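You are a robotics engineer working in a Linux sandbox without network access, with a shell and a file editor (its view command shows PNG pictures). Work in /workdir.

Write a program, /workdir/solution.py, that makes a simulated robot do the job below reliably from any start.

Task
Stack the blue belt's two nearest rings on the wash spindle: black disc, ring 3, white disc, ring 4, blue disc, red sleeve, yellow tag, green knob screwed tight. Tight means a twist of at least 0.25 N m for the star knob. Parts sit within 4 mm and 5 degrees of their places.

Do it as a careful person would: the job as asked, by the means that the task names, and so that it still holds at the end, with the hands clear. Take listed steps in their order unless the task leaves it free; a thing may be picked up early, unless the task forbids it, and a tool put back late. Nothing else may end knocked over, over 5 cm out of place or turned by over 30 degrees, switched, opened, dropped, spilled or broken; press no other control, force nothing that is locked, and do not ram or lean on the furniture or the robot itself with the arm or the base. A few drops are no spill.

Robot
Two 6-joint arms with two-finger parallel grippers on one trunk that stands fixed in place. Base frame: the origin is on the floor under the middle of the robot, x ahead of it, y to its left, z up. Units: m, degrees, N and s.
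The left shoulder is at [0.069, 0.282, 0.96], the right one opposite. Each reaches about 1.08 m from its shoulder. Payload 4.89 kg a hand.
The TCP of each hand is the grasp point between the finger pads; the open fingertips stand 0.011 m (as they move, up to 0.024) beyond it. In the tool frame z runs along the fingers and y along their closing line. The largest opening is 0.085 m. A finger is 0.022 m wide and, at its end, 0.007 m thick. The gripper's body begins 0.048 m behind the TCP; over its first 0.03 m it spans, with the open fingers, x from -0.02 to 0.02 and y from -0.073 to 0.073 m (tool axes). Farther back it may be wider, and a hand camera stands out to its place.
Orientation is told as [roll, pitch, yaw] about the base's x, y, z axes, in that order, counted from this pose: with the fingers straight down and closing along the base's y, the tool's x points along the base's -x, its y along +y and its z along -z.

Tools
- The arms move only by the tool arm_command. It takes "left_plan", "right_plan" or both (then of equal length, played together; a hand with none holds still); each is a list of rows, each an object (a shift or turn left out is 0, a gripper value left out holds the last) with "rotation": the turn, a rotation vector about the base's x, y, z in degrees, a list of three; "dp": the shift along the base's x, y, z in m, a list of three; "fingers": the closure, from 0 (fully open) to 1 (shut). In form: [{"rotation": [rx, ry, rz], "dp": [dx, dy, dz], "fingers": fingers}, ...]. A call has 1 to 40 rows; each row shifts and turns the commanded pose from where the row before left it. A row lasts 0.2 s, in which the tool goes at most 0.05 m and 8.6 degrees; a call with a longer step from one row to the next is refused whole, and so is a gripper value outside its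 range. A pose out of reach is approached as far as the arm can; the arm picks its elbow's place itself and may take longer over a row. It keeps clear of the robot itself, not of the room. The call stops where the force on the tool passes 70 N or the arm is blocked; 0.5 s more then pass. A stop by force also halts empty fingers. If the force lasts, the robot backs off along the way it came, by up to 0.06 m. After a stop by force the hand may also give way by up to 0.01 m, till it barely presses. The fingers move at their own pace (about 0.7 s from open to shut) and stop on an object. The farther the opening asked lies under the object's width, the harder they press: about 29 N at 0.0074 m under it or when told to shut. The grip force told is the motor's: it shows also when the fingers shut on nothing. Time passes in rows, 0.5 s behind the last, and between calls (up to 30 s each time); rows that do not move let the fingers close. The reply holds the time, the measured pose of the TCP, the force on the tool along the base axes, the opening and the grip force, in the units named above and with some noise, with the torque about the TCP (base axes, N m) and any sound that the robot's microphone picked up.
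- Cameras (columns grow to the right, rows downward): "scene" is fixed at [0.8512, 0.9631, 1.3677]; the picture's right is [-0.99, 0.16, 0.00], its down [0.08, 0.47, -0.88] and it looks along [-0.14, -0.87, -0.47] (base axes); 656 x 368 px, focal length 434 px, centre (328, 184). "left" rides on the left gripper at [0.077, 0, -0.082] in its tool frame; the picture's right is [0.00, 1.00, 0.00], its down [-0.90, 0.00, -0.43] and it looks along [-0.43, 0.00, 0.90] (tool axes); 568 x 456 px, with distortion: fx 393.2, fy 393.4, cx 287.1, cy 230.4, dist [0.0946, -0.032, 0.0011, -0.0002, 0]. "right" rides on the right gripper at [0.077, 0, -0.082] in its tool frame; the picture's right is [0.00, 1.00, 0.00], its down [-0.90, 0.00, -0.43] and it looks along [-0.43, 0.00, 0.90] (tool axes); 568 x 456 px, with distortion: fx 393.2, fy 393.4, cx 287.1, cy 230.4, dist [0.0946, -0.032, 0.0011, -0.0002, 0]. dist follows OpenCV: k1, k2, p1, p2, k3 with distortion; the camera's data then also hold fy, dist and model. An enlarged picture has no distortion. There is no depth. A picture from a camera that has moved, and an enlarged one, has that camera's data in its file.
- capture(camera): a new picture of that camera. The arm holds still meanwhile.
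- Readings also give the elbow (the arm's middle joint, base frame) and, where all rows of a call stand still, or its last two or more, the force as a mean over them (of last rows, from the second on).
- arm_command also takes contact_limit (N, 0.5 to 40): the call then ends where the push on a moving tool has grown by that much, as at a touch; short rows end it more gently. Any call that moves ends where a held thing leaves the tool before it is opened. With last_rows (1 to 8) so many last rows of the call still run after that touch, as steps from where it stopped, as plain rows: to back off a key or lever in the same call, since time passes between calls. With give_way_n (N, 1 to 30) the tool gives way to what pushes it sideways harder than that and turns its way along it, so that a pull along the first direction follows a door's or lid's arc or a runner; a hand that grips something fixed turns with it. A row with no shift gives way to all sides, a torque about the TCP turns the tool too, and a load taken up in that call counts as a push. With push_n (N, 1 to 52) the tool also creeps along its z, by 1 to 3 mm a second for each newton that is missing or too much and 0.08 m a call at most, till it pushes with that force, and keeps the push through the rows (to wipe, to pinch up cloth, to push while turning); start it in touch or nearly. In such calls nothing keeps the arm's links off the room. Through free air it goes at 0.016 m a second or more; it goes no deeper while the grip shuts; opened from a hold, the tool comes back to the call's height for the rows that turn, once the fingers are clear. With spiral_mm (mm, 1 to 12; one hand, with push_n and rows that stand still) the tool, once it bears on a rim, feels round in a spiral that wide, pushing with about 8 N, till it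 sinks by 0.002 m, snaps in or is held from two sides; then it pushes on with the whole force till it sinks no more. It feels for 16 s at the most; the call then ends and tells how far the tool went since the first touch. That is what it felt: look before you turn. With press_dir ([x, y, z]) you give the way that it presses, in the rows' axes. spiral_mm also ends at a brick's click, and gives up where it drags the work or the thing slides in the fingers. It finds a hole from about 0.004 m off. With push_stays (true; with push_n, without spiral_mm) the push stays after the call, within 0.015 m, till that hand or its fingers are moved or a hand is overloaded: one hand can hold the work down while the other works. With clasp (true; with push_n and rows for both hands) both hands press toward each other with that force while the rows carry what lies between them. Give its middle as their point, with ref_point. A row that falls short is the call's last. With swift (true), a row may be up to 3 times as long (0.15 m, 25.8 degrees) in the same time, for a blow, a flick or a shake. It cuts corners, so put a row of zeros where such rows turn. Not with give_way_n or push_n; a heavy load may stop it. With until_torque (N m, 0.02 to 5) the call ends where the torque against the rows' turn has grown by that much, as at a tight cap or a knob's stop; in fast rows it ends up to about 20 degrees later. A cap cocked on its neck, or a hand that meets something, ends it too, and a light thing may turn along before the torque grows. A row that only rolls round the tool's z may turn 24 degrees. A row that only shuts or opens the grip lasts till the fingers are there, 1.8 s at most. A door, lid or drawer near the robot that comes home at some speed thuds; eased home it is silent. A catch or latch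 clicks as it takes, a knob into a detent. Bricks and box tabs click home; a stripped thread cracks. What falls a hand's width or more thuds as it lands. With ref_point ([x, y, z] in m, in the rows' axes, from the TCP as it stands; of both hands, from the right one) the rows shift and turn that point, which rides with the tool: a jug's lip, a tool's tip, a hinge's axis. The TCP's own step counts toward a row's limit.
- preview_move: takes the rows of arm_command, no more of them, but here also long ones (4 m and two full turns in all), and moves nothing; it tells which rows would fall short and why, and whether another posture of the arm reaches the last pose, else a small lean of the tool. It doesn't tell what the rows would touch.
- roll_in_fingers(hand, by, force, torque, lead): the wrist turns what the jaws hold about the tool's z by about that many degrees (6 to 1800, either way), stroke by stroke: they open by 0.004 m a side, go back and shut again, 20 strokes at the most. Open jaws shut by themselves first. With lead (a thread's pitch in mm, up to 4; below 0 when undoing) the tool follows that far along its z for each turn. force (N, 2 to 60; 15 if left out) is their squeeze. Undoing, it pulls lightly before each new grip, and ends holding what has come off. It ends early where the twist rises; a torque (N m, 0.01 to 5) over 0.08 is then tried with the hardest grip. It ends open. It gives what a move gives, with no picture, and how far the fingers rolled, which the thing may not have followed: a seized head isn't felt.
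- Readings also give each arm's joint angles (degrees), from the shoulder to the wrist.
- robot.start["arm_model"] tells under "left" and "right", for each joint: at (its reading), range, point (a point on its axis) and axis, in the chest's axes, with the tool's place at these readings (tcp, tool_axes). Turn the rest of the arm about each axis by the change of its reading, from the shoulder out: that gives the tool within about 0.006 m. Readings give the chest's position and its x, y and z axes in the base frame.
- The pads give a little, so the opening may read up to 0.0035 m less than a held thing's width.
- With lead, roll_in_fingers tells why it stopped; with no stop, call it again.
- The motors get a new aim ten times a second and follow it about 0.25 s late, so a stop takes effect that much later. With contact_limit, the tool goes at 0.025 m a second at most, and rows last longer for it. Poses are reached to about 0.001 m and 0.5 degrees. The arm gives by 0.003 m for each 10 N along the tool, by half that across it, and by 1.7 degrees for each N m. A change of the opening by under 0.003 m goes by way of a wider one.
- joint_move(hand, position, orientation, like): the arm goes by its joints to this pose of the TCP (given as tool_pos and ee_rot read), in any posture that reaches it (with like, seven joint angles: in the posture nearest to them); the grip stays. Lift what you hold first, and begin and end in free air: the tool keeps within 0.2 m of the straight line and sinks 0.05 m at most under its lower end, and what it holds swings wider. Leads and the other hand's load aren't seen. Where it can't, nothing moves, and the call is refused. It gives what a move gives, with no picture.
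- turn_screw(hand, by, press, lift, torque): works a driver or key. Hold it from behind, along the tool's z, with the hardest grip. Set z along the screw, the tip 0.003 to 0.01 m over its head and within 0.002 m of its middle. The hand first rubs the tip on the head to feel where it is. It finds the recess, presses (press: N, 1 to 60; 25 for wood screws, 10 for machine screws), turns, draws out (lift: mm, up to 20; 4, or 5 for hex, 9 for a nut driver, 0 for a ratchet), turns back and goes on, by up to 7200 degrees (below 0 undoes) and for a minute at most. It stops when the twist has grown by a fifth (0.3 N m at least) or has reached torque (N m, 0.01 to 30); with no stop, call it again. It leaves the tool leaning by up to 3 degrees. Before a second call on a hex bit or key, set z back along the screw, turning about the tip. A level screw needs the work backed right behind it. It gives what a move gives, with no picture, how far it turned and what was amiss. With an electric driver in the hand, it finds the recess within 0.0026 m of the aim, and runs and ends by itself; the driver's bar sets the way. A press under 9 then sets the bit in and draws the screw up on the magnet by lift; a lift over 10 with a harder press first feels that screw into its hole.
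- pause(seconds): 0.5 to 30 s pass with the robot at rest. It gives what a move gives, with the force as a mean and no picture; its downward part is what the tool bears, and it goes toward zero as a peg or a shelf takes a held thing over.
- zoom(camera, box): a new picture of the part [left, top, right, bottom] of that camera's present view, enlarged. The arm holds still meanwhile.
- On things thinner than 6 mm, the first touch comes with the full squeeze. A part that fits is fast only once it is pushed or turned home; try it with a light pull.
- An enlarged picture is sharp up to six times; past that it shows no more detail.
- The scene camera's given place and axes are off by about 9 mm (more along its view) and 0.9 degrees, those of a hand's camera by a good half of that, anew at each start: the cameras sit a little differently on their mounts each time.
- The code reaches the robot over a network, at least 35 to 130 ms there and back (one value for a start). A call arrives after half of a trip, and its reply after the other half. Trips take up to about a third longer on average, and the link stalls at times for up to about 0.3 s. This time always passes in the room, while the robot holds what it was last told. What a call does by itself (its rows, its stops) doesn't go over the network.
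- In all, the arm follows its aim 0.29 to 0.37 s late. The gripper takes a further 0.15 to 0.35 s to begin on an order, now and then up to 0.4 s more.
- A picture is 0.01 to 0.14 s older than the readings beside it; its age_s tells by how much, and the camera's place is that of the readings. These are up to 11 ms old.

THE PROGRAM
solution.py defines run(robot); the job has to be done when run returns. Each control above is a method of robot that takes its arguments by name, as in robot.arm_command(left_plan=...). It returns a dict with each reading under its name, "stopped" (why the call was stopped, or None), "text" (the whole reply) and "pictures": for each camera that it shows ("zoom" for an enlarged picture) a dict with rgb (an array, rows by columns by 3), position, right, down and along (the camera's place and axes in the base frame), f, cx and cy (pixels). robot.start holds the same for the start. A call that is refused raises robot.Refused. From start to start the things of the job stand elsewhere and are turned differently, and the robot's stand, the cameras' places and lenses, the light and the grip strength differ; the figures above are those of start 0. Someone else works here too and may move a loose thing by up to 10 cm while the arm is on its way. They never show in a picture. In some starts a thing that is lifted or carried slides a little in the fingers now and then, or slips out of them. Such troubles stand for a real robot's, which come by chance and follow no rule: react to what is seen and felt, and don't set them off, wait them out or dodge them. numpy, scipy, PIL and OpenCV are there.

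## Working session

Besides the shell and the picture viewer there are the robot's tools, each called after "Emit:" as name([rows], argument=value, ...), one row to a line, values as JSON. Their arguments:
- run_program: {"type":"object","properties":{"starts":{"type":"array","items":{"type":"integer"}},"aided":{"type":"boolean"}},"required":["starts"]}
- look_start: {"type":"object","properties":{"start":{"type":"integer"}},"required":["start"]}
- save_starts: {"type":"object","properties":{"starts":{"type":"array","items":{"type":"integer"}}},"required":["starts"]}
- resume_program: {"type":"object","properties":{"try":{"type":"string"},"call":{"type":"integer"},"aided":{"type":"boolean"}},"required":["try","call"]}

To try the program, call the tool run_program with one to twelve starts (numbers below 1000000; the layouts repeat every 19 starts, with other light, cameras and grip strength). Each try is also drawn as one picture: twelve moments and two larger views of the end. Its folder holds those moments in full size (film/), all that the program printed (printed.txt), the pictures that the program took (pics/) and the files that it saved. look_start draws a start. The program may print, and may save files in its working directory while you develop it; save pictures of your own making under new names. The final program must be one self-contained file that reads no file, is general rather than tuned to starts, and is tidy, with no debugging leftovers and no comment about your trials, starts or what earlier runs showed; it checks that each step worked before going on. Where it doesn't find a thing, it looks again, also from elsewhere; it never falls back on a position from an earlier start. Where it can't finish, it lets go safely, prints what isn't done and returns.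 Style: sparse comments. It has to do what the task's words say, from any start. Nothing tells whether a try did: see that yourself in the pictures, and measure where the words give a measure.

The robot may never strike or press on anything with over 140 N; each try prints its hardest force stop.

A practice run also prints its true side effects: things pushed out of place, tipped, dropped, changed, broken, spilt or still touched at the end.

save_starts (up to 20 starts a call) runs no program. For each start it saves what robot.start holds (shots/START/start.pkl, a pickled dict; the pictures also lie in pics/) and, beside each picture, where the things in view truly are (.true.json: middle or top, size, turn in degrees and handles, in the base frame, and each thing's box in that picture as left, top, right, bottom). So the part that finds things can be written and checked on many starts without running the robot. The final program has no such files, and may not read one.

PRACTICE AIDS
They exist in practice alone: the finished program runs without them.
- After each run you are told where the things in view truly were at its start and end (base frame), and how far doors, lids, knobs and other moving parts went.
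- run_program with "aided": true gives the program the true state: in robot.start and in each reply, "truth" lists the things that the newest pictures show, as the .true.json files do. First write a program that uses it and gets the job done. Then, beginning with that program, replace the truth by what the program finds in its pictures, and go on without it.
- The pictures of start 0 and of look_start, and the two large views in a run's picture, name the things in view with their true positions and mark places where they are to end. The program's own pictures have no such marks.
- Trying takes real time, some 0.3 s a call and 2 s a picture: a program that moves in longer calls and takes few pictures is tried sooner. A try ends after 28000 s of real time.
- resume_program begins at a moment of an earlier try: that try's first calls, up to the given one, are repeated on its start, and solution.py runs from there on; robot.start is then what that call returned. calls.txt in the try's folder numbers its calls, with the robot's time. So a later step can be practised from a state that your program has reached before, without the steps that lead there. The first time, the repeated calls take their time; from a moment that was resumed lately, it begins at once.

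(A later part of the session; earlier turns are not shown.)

View /workdir/pics/ends034.png

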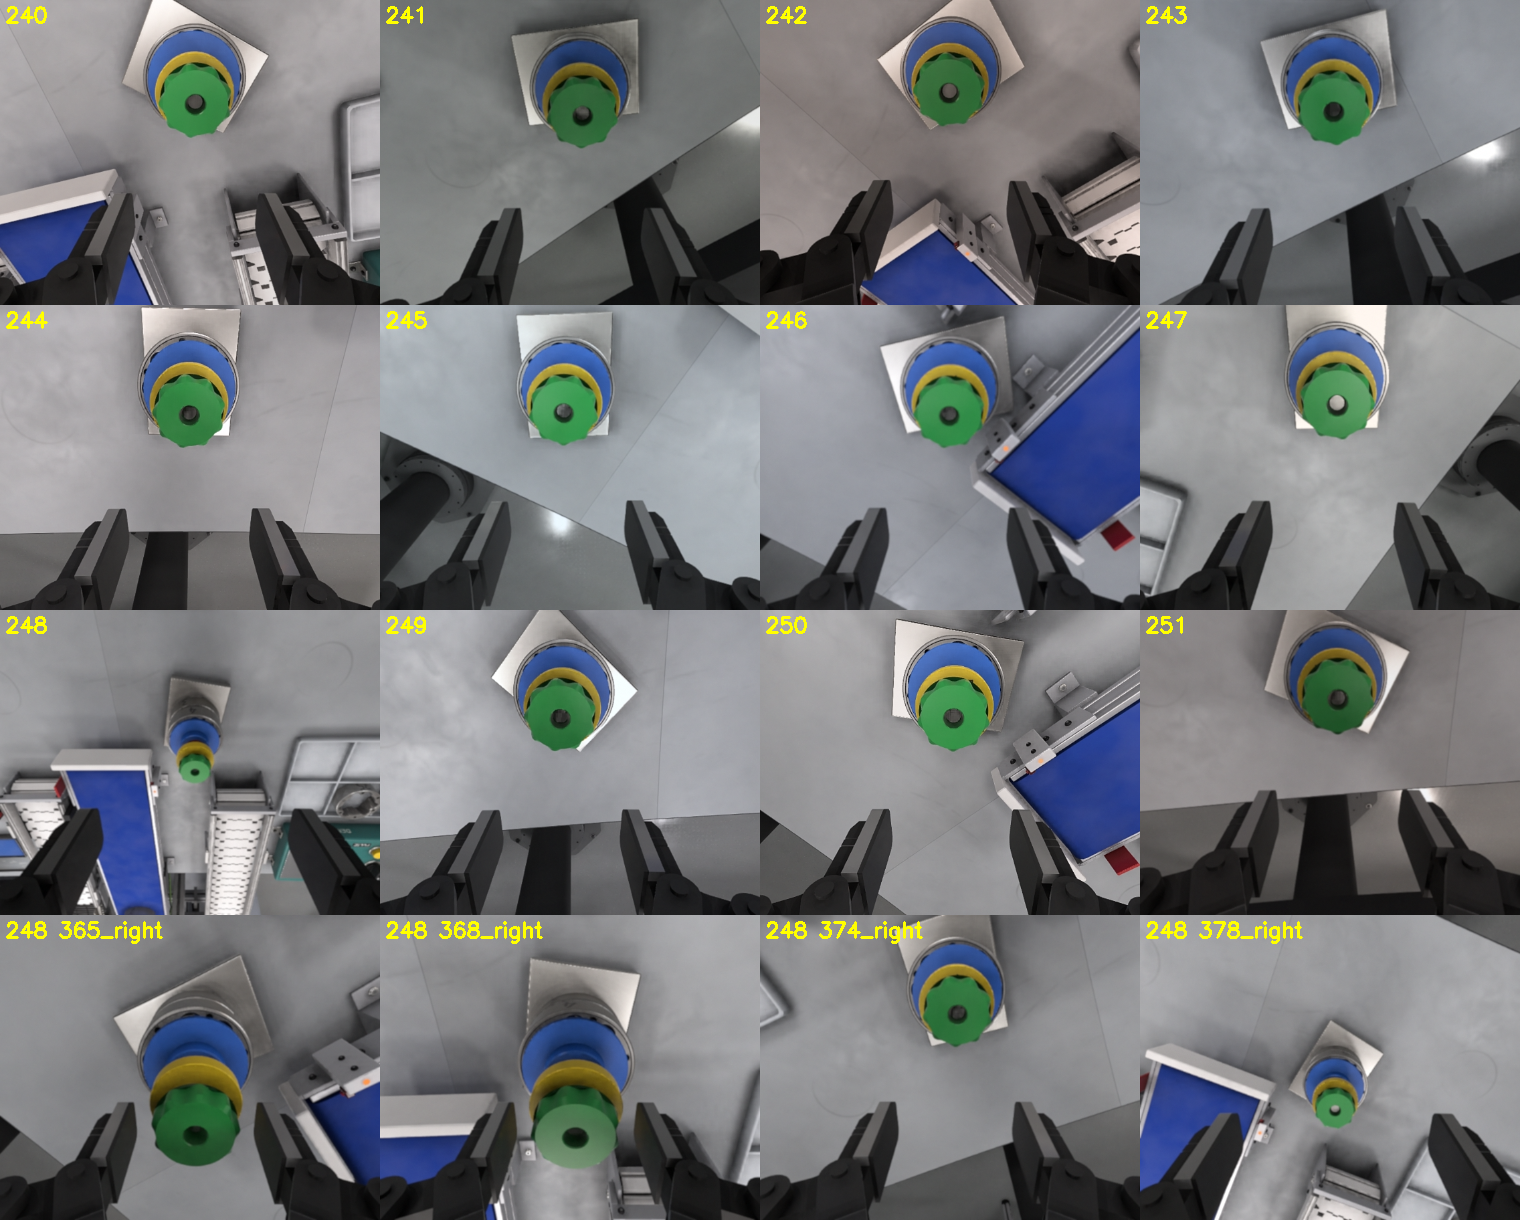

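View /workdir/runs/034_start248/film.png

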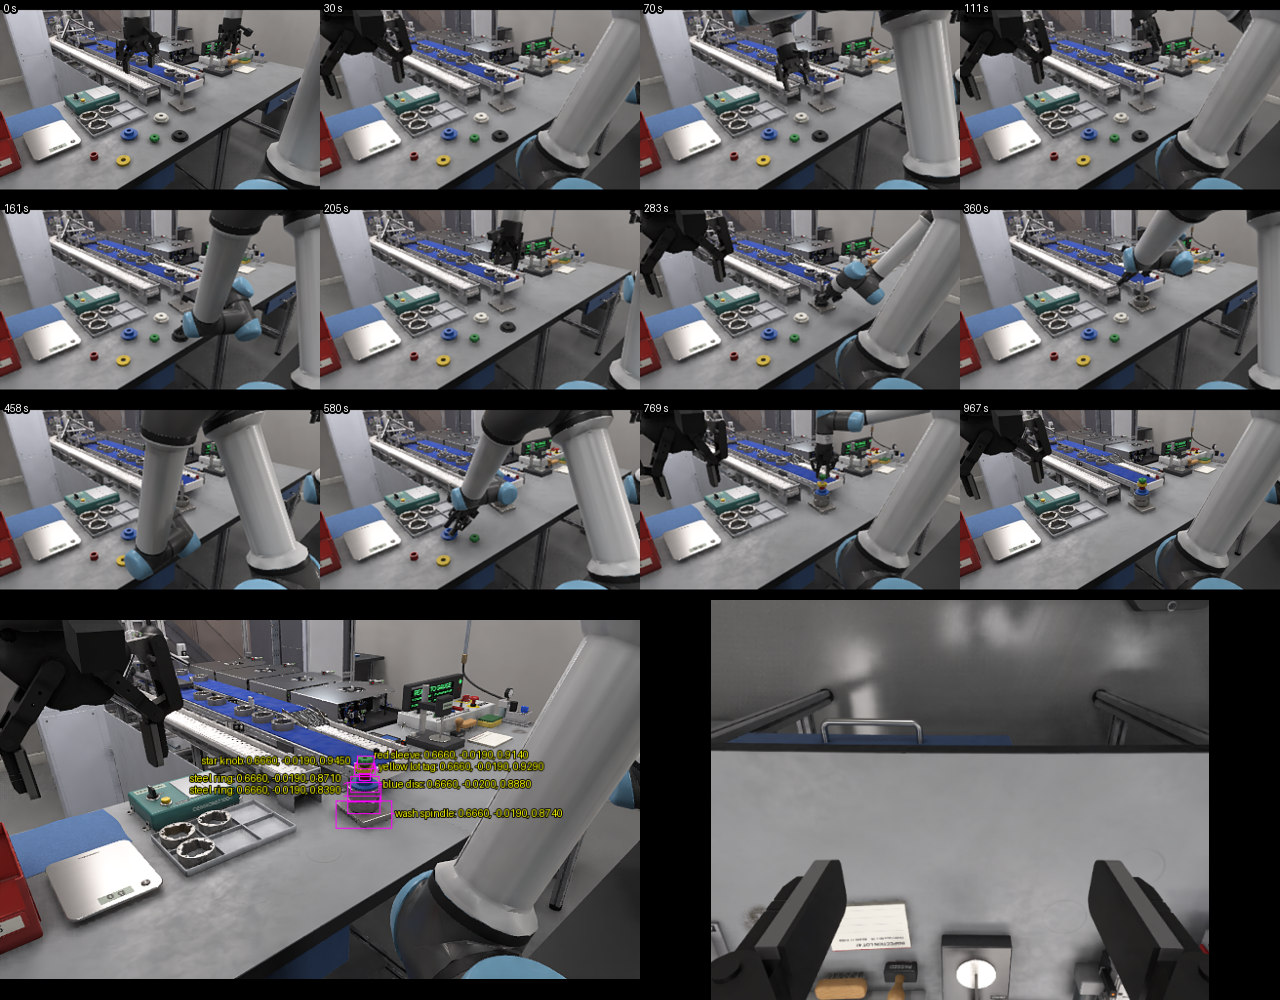

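Emit:
run_program(starts=[252,253,254,255,256,257,258])

```text
start 252: the program ran to its end; ended at 792 s after 280 calls; force stops 0; side effects: none; picture: runs/035_start252/film.png
truly, at the start (base frame, m): wash spindle middle [0.654, -0.13, 0.874], turned 141.0 degrees; black disc middle [0.572, 0.27, 0.809], turned 152.0 degrees; white disc middle [0.586, 0.067, 0.815], turned 83.0 degrees; blue disc middle [0.69, 0.181, 0.816], turned -71.0 degrees; red sleeve middle [0.55, 0.368, 0.81], turned 86.0 degrees; yellow lot tag middle [0.542, 0.174, 0.805], turned -109.0 degrees; steel ring middle [0.829, -0.273, 0.893], turned 12.0 degrees; steel ring middle [0.945, -0.26, 0.893], turned -65.0 degrees; star knob middle [0.693, 0.372, 0.811], turned -46.0 degrees; bench scale tare button middle [0.774, 0.415, 0.819], slid to -0.0 (shut 0.0, open 0.002); steel ring middle [0.809, 0.293, 0.818], turned -90.0 degrees
truly, at the end (base frame, m): wash spindle middle [0.654, -0.13, 0.874], turned 141.0 degrees; black disc middle [0.655, -0.13, 0.829], turned 116.0 degrees; white disc middle [0.655, -0.131, 0.855], turned 68.0 degrees; blue disc middle [0.654, -0.131, 0.888], turned -97.0 degrees; red sleeve middle [0.655, -0.131, 0.914], turned 47.0 degrees; yellow lot tag middle [0.654, -0.131, 0.929], turned -137.0 degrees; steel ring middle [0.655, -0.13, 0.839], turned 26.0 degrees; steel ring middle [0.655, -0.13, 0.871], turned -55.0 degrees; star knob middle [0.654, -0.13, 0.945], turned -120.0 degrees
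truly, parts that move: bench scale tare button slides from 0 (shut) to 2 (open) mm: -0 at the start, -0 to -0 on the way, -0 at the end; gauge block drawer slides from 0 (shut) to 360 (open) mm: 0 at the start, 0 to 0 on the way, 0 at the end; demagnetiser pulse button slides from 0 (shut) to 4 (open) mm: -0 at the start, -0 to -0 on the way, -0 at the end; height gauge zero button slides from 0 (shut) to 4 (open) mm: -0 at the start, -0 to -0 on the way, -0 at the end; gauge platen slides from 0 (shut) to 55 (open) mm: -0 at the start, -0 to -0 on the way, -0 at the end
All parts are stacked and the knob is tight.

start 253: the program ran to its end; ended at 866 s after 303 calls; force stops 0; side effects: none; picture: runs/035_start253/film.png
truly, at the start (base frame, m): wash spindle middle [0.688, -0.264, 0.874], turned 2.0 degrees; black disc middle [0.612, 0.33, 0.809], turned 71.0 degrees; white disc middle [0.65, -0.001, 0.815], turned -110.0 degrees; blue disc middle [0.725, 0.272, 0.816], turned 14.0 degrees; red sleeve middle [0.606, 0.206, 0.81], turned 119.0 degrees; yellow lot tag middle [0.744, 0.013, 0.805], turned 139.0 degrees; steel ring middle [0.907, -0.31, 0.893], turned -20.0 degrees; steel ring middle [0.995, -0.311, 0.893], turned -65.0 degrees; star knob middle [0.638, 0.137, 0.811], turned -62.0 degrees
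truly, at the end (base frame, m): wash spindle middle [0.688, -0.264, 0.874], turned 2.0 degrees; black disc middle [0.688, -0.265, 0.829], turned 22.0 degrees; white disc middle [0.689, -0.264, 0.855], turned -136.0 degrees; blue disc middle [0.688, -0.264, 0.888], turned -25.0 degrees; red sleeve middle [0.688, -0.264, 0.914], turned 69.0 degrees; yellow lot tag middle [0.688, -0.265, 0.929], turned 105.0 degrees; steel ring middle [0.688, -0.264, 0.839], turned 20.0 degrees; steel ring middle [0.688, -0.264, 0.871], turned -59.0 degrees; star knob middle [0.688, -0.264, 0.945], turned -126.0 degrees
truly, parts that move: bench scale tare button slides from 0 (shut) to 2 (open) mm: -0 at the start, -0 to -0 on the way, -0 at the end; gauge block drawer slides from 0 (shut) to 360 (open) mm: 0 at the start, 0 to 0 on the way, 0 at the end; demagnetiser pulse button slides from 0 (shut) to 4 (open) mm: -0 at the start, -0 to -0 on the way, -0 at the end; demagnetiser switch turns from 0 (shut) to 60 (open) degrees: 0 at the start, 0 to 0 on the way, 0 at the end
Trying again: the red sleeve is not where it was.
All parts are stacked and the knob is tight.

start 254: the program ran to its end; ended at 755 s after 284 calls; force stops 0; side effects: none; picture: runs/035_start254/film.png
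truly, at the start (base frame, m): wash spindle middle [0.614, -0.048, 0.874], turned -45.0 degrees; black disc middle [0.586, 0.157, 0.809], turned 57.0 degrees; white disc middle [0.77, 0.048, 0.815], turned -84.0 degrees; blue disc middle [0.655, 0.27, 0.816], turned -114.0 degrees; red sleeve middle [0.496, 0.164, 0.81], turned -20.0 degrees; yellow lot tag middle [0.56, 0.328, 0.805], turned 83.0 degrees; steel ring middle [0.851, -0.203, 0.893], turned -20.0 degrees; steel ring middle [0.977, -0.205, 0.893], turned -68.0 degrees; star knob middle [0.581, 0.401, 0.811], turned 12.0 degrees
truly, at the end (base frame, m): wash spindle middle [0.614, -0.048, 0.874], turned -45.0 degrees; black disc middle [0.615, -0.048, 0.829], turned 37.0 degrees; white disc middle [0.614, -0.048, 0.855], turned -89.0 degrees; blue disc middle [0.615, -0.048, 0.888], turned -144.0 degrees; red sleeve middle [0.614, -0.048, 0.914], turned -40.0 degrees; yellow lot tag middle [0.614, -0.048, 0.929], turned 43.0 degrees; steel ring middle [0.614, -0.048, 0.839], turned -6.0 degrees; steel ring middle [0.614, -0.048, 0.871], turned -53.0 degrees; star knob middle [0.614, -0.048, 0.945], turned -56.0 degrees
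truly, parts that move: bench scale tare button slides from 0 (shut) to 2 (open) mm: -0 at the start, -0 to -0 on the way, -0 at the end; gauge block drawer slides from 0 (shut) to 360 (open) mm: 0 at the start, 0 to 0 on the way, 0 at the end; demagnetiser pulse button slides from 0 (shut) to 4 (open) mm: -0 at the start, -0 to -0 on the way, -0 at the end; demagnetiser switch turns from 0 (shut) to 60 (open) degrees: 0 at the start, 0 to 0 on the way, 0 at the end
All parts are stacked and the knob is tight.

start 255: the program ran to its end; ended at 836 s after 289 calls; force stops 0; side effects: none; picture: runs/035_start255/film.png
truly, at the start (base frame, m): wash spindle middle [0.678, -0.097, 0.874], turned 76.0 degrees; black disc middle [0.51, -0.017, 0.809], turned -85.0 degrees; white disc middle [0.585, 0.103, 0.815], turned -80.0 degrees; blue disc middle [0.557, 0.225, 0.816], turned -74.0 degrees; red sleeve middle [0.602, 0.381, 0.81], turned 13.0 degrees; yellow lot tag middle [0.467, 0.301, 0.805], turned -177.0 degrees; steel ring middle [0.807, -0.26, 0.893], turned -20.0 degrees; steel ring middle [0.913, -0.262, 0.893], turned -65.0 degrees; star knob middle [0.643, 0.279, 0.811], turned 116.0 degrees; bench scale tare button middle [0.724, 0.415, 0.819], slid to -0.0 (shut 0.0, open 0.002); steel ring middle [0.759, 0.293, 0.818], turned -90.0 degrees
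truly, at the end (base frame, m): wash spindle middle [0.678, -0.097, 0.874], turned 76.0 degrees; white disc middle [0.678, -0.097, 0.855], turned -95.0 degrees; blue disc middle [0.678, -0.097, 0.888], turned -99.0 degrees; red sleeve middle [0.678, -0.097, 0.914], turned -21.0 degrees; yellow lot tag middle [0.678, -0.097, 0.929], turned 160.0 degrees; steel ring middle [0.678, -0.097, 0.839], turned -5.0 degrees; steel ring middle [0.679, -0.097, 0.871], turned -49.0 degrees; star knob middle [0.678, -0.097, 0.945], turned 49.0 degrees
truly, parts that move: bench scale tare button slides from 0 (shut) to 2 (open) mm: -0 at the start, -0 to -0 on the way, -0 at the end; gauge block drawer slides from 0 (shut) to 360 (open) mm: 0 at the start, 0 to 0 on the way, 0 at the end; demagnetiser pulse button slides from 0 (shut) to 4 (open) mm: -0 at the start, -0 to -0 on the way, -0 at the end; gauge platen slides from 0 (shut) to 55 (open) mm: -0 at the start, -0 to -0 on the way, -0 at the end
All parts are stacked and the knob is tight.

start 256: the program ran to its end; ended at 837 s after 294 calls; force stops 0; side effects: none; picture: runs/035_start256/film.png
truly, at the start (base frame, m): wash spindle middle [0.574, -0.105, 0.874], turned 20.0 degrees; black disc middle [0.451, 0.155, 0.809], turned -97.0 degrees; white disc middle [0.544, 0.03, 0.815], turned -17.0 degrees; blue disc middle [0.588, 0.325, 0.816], turned -96.0 degrees; red sleeve middle [0.542, 0.424, 0.81], turned 49.0 degrees; yellow lot tag middle [0.609, 0.185, 0.805], turned 8.0 degrees; steel ring middle [0.768, -0.216, 0.893], turned -22.0 degrees; steel ring middle [0.915, -0.187, 0.893], turned 150.0 degrees; star knob middle [0.465, 0.325, 0.811], turned 28.0 degrees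; steel ring middle [0.709, 0.343, 0.818], turned -90.0 degrees; parts tray middle [0.755, 0.25, 0.809], turned -90.0 degrees; bench scale tare button middle [0.674, 0.465, 0.819], slid to -0.0 (shut 0.0, open 0.002); steel ring middle [0.802, 0.25, 0.818], turned -22.0 degrees; steel ring middle [0.802, 0.343, 0.818], turned -39.0 degrees
truly, at the end (base frame, m): wash spindle middle [0.574, -0.105, 0.874], turned 20.0 degrees; black disc middle [0.574, -0.105, 0.829], turned -107.0 degrees; white disc middle [0.575, -0.105, 0.855], turned -27.0 degrees; blue disc middle [0.574, -0.105, 0.888], turned -141.0 degrees; red sleeve middle [0.574, -0.105, 0.914], turned -9.0 degrees; yellow lot tag middle [0.575, -0.105, 0.929], turned -37.0 degrees; steel ring middle [0.574, -0.105, 0.839], turned -13.0 degrees; steel ring middle [0.575, -0.105, 0.871], turned 160.0 degrees; star knob middle [0.574, -0.105, 0.945], turned -58.0 degrees
truly, parts that move: bench scale tare button slides from 0 (shut) to 2 (open) mm: -0 at the start, -0 to -0 on the way, -0 at the end; gauge block drawer slides from 0 (shut) to 360 (open) mm: 0 at the start, 0 to 0 on the way, 0 at the end; gauge platen slides from 0 (shut) to 55 (open) mm: -0 at the start, -0 to -0 on the way, -0 at the end; demagnetiser pulse button slides from 0 (shut) to 4 (open) mm: -0 at the start, -0 to -0 on the way, -0 at the end; demagnetiser switch turns from 0 (shut) to 60 (open) degrees: 0 at the start, 0 to 0 on the way, 0 at the end
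All parts are stacked and the knob is tight.

start 257: the program ran to its end; ended at 790 s after 274 calls; force stops 0; side effects: none; picture: runs/035_start257/film.png
truly, at the start (base frame, m): wash spindle middle [0.663, -0.411, 0.874], turned 102.0 degrees; black disc middle [0.737, -0.084, 0.809], turned -1.0 degrees; white disc middle [0.609, 0.203, 0.815], turned -18.0 degrees; blue disc middle [0.709, 0.126, 0.816], turned -90.0 degrees; red sleeve middle [0.524, 0.174, 0.81], turned -141.0 degrees; yellow lot tag middle [0.577, 0.061, 0.805], turned 16.0 degrees; steel ring middle [0.84, -0.305, 0.893], turned -15.0 degrees; steel ring middle [0.987, -0.285, 0.893], turned -145.0 degrees; star knob middle [0.559, -0.11, 0.811], turned 35.0 degrees; steel ring middle [0.809, 0.243, 0.818], turned -90.0 degrees; parts tray middle [0.855, 0.15, 0.809], turned -90.0 degrees
truly, at the end (base frame, m): wash spindle middle [0.663, -0.411, 0.874], turned 102.0 degrees; black disc middle [0.664, -0.411, 0.829], turned -25.0 degrees; white disc middle [0.663, -0.411, 0.855], turned -74.0 degrees; blue disc middle [0.664, -0.411, 0.888], turned -131.0 degrees; red sleeve middle [0.664, -0.411, 0.914], turned 169.0 degrees; yellow lot tag middle [0.664, -0.411, 0.929], turned -29.0 degrees; steel ring middle [0.664, -0.411, 0.839], turned -29.0 degrees; steel ring middle [0.664, -0.412, 0.871], turned -155.0 degrees; star knob middle [0.663, -0.411, 0.945], turned -24.0 degrees
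truly, parts that move: bench scale tare button slides from 0 (shut) to 2 (open) mm: -0 at the start, -0 to -0 on the way, -0 at the end; gauge block drawer slides from 0 (shut) to 360 (open) mm: 0 at the start, 0 to 0 on the way, 0 at the end; gauge platen slides from 0 (shut) to 55 (open) mm: -0 at the start, -0 to -0 on the way, -0 at the end
All parts are stacked and the knob is tight.

start 258: the program ran to its end; ended at 741 s after 254 calls; force stops 0; side effects: none; picture: runs/035_start258/film.png
truly, at the start (base frame, m): wash spindle middle [0.578, -0.097, 0.874], turned -93.0 degrees; black disc middle [0.507, 0.095, 0.809], turned 145.0 degrees; white disc middle [0.625, 0.077, 0.815], turned 130.0 degrees; blue disc middle [0.481, 0.362, 0.816], turned 180.0 degrees; red sleeve middle [0.618, 0.308, 0.81], turned -163.0 degrees; yellow lot tag middle [0.631, 0.429, 0.805], turned -141.0 degrees; steel ring middle [0.796, -0.21, 0.893], turned -23.0 degrees; steel ring middle [0.917, -0.216, 0.893], turned -65.0 degrees; star knob middle [0.502, 0.269, 0.811], turned -54.0 degrees; steel ring middle [0.759, 0.343, 0.818], turned -90.0 degrees; parts tray middle [0.805, 0.25, 0.809], turned -90.0 degrees
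truly, at the end (base frame, m): wash spindle middle [0.578, -0.097, 0.874], turned -93.0 degrees; white disc middle [0.578, -0.096, 0.855], turned 119.0 degrees; blue disc middle [0.579, -0.096, 0.888], turned 140.0 degrees; red sleeve middle [0.578, -0.097, 0.914], turned 157.0 degrees; yellow lot tag middle [0.579, -0.097, 0.929], turned 169.0 degrees; steel ring middle [0.578, -0.096, 0.839], turned 7.0 degrees; steel ring middle [0.579, -0.096, 0.871], turned -55.0 degrees; star knob middle [0.578, -0.097, 0.945], turned -118.0 degrees
truly, parts that move: bench scale tare button slides from 0 (shut) to 2 (open) mm: -0 at the start, -0 to -0 on the way, -0 at the end; gauge block drawer slides from 0 (shut) to 360 (open) mm: 0 at the start, 0 to 0 on the way, 0 at the end; demagnetiser pulse button slides from 0 (shut) to 4 (open) mm: -0 at the start, -0 to -0 on the way, -0 at the end; demagnetiser switch turns from 0 (shut) to 60 (open) degrees: 0 at the start, 0 to 0 on the way, 0 at the end
All parts are stacked and the knob is tight.
```

```bash
cd /workdir && cmp solution.py dev/solution_034.py && echo same && python3 -m py_compile solution.py && wc -l solution.py && grep -nE "open\(|pickle|truth|np\.load|imread|imwrite|\.save\(" solution.py; grep -n "#" solution.py | head -60
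```

```text
same
1456 solution.py
127:# The hand's possible tilts and their merits. Low on the spindle only a tilted hand clears the shaft.
708:# The fixed machinery, in mm from the middle of the blue belt's near end: x from, x to, y from, y to, height.
845:    # The models of hand and machinery are generous, so a slight overlap is a last resort, guarded by touch.
876:# Rows of views over the bench, from the belt's near end: along it, across it, and the hand's yaw and tilt.
880:# Swing from the arm's heading, tilt, distance, and how far the aim lies back and aside.
```

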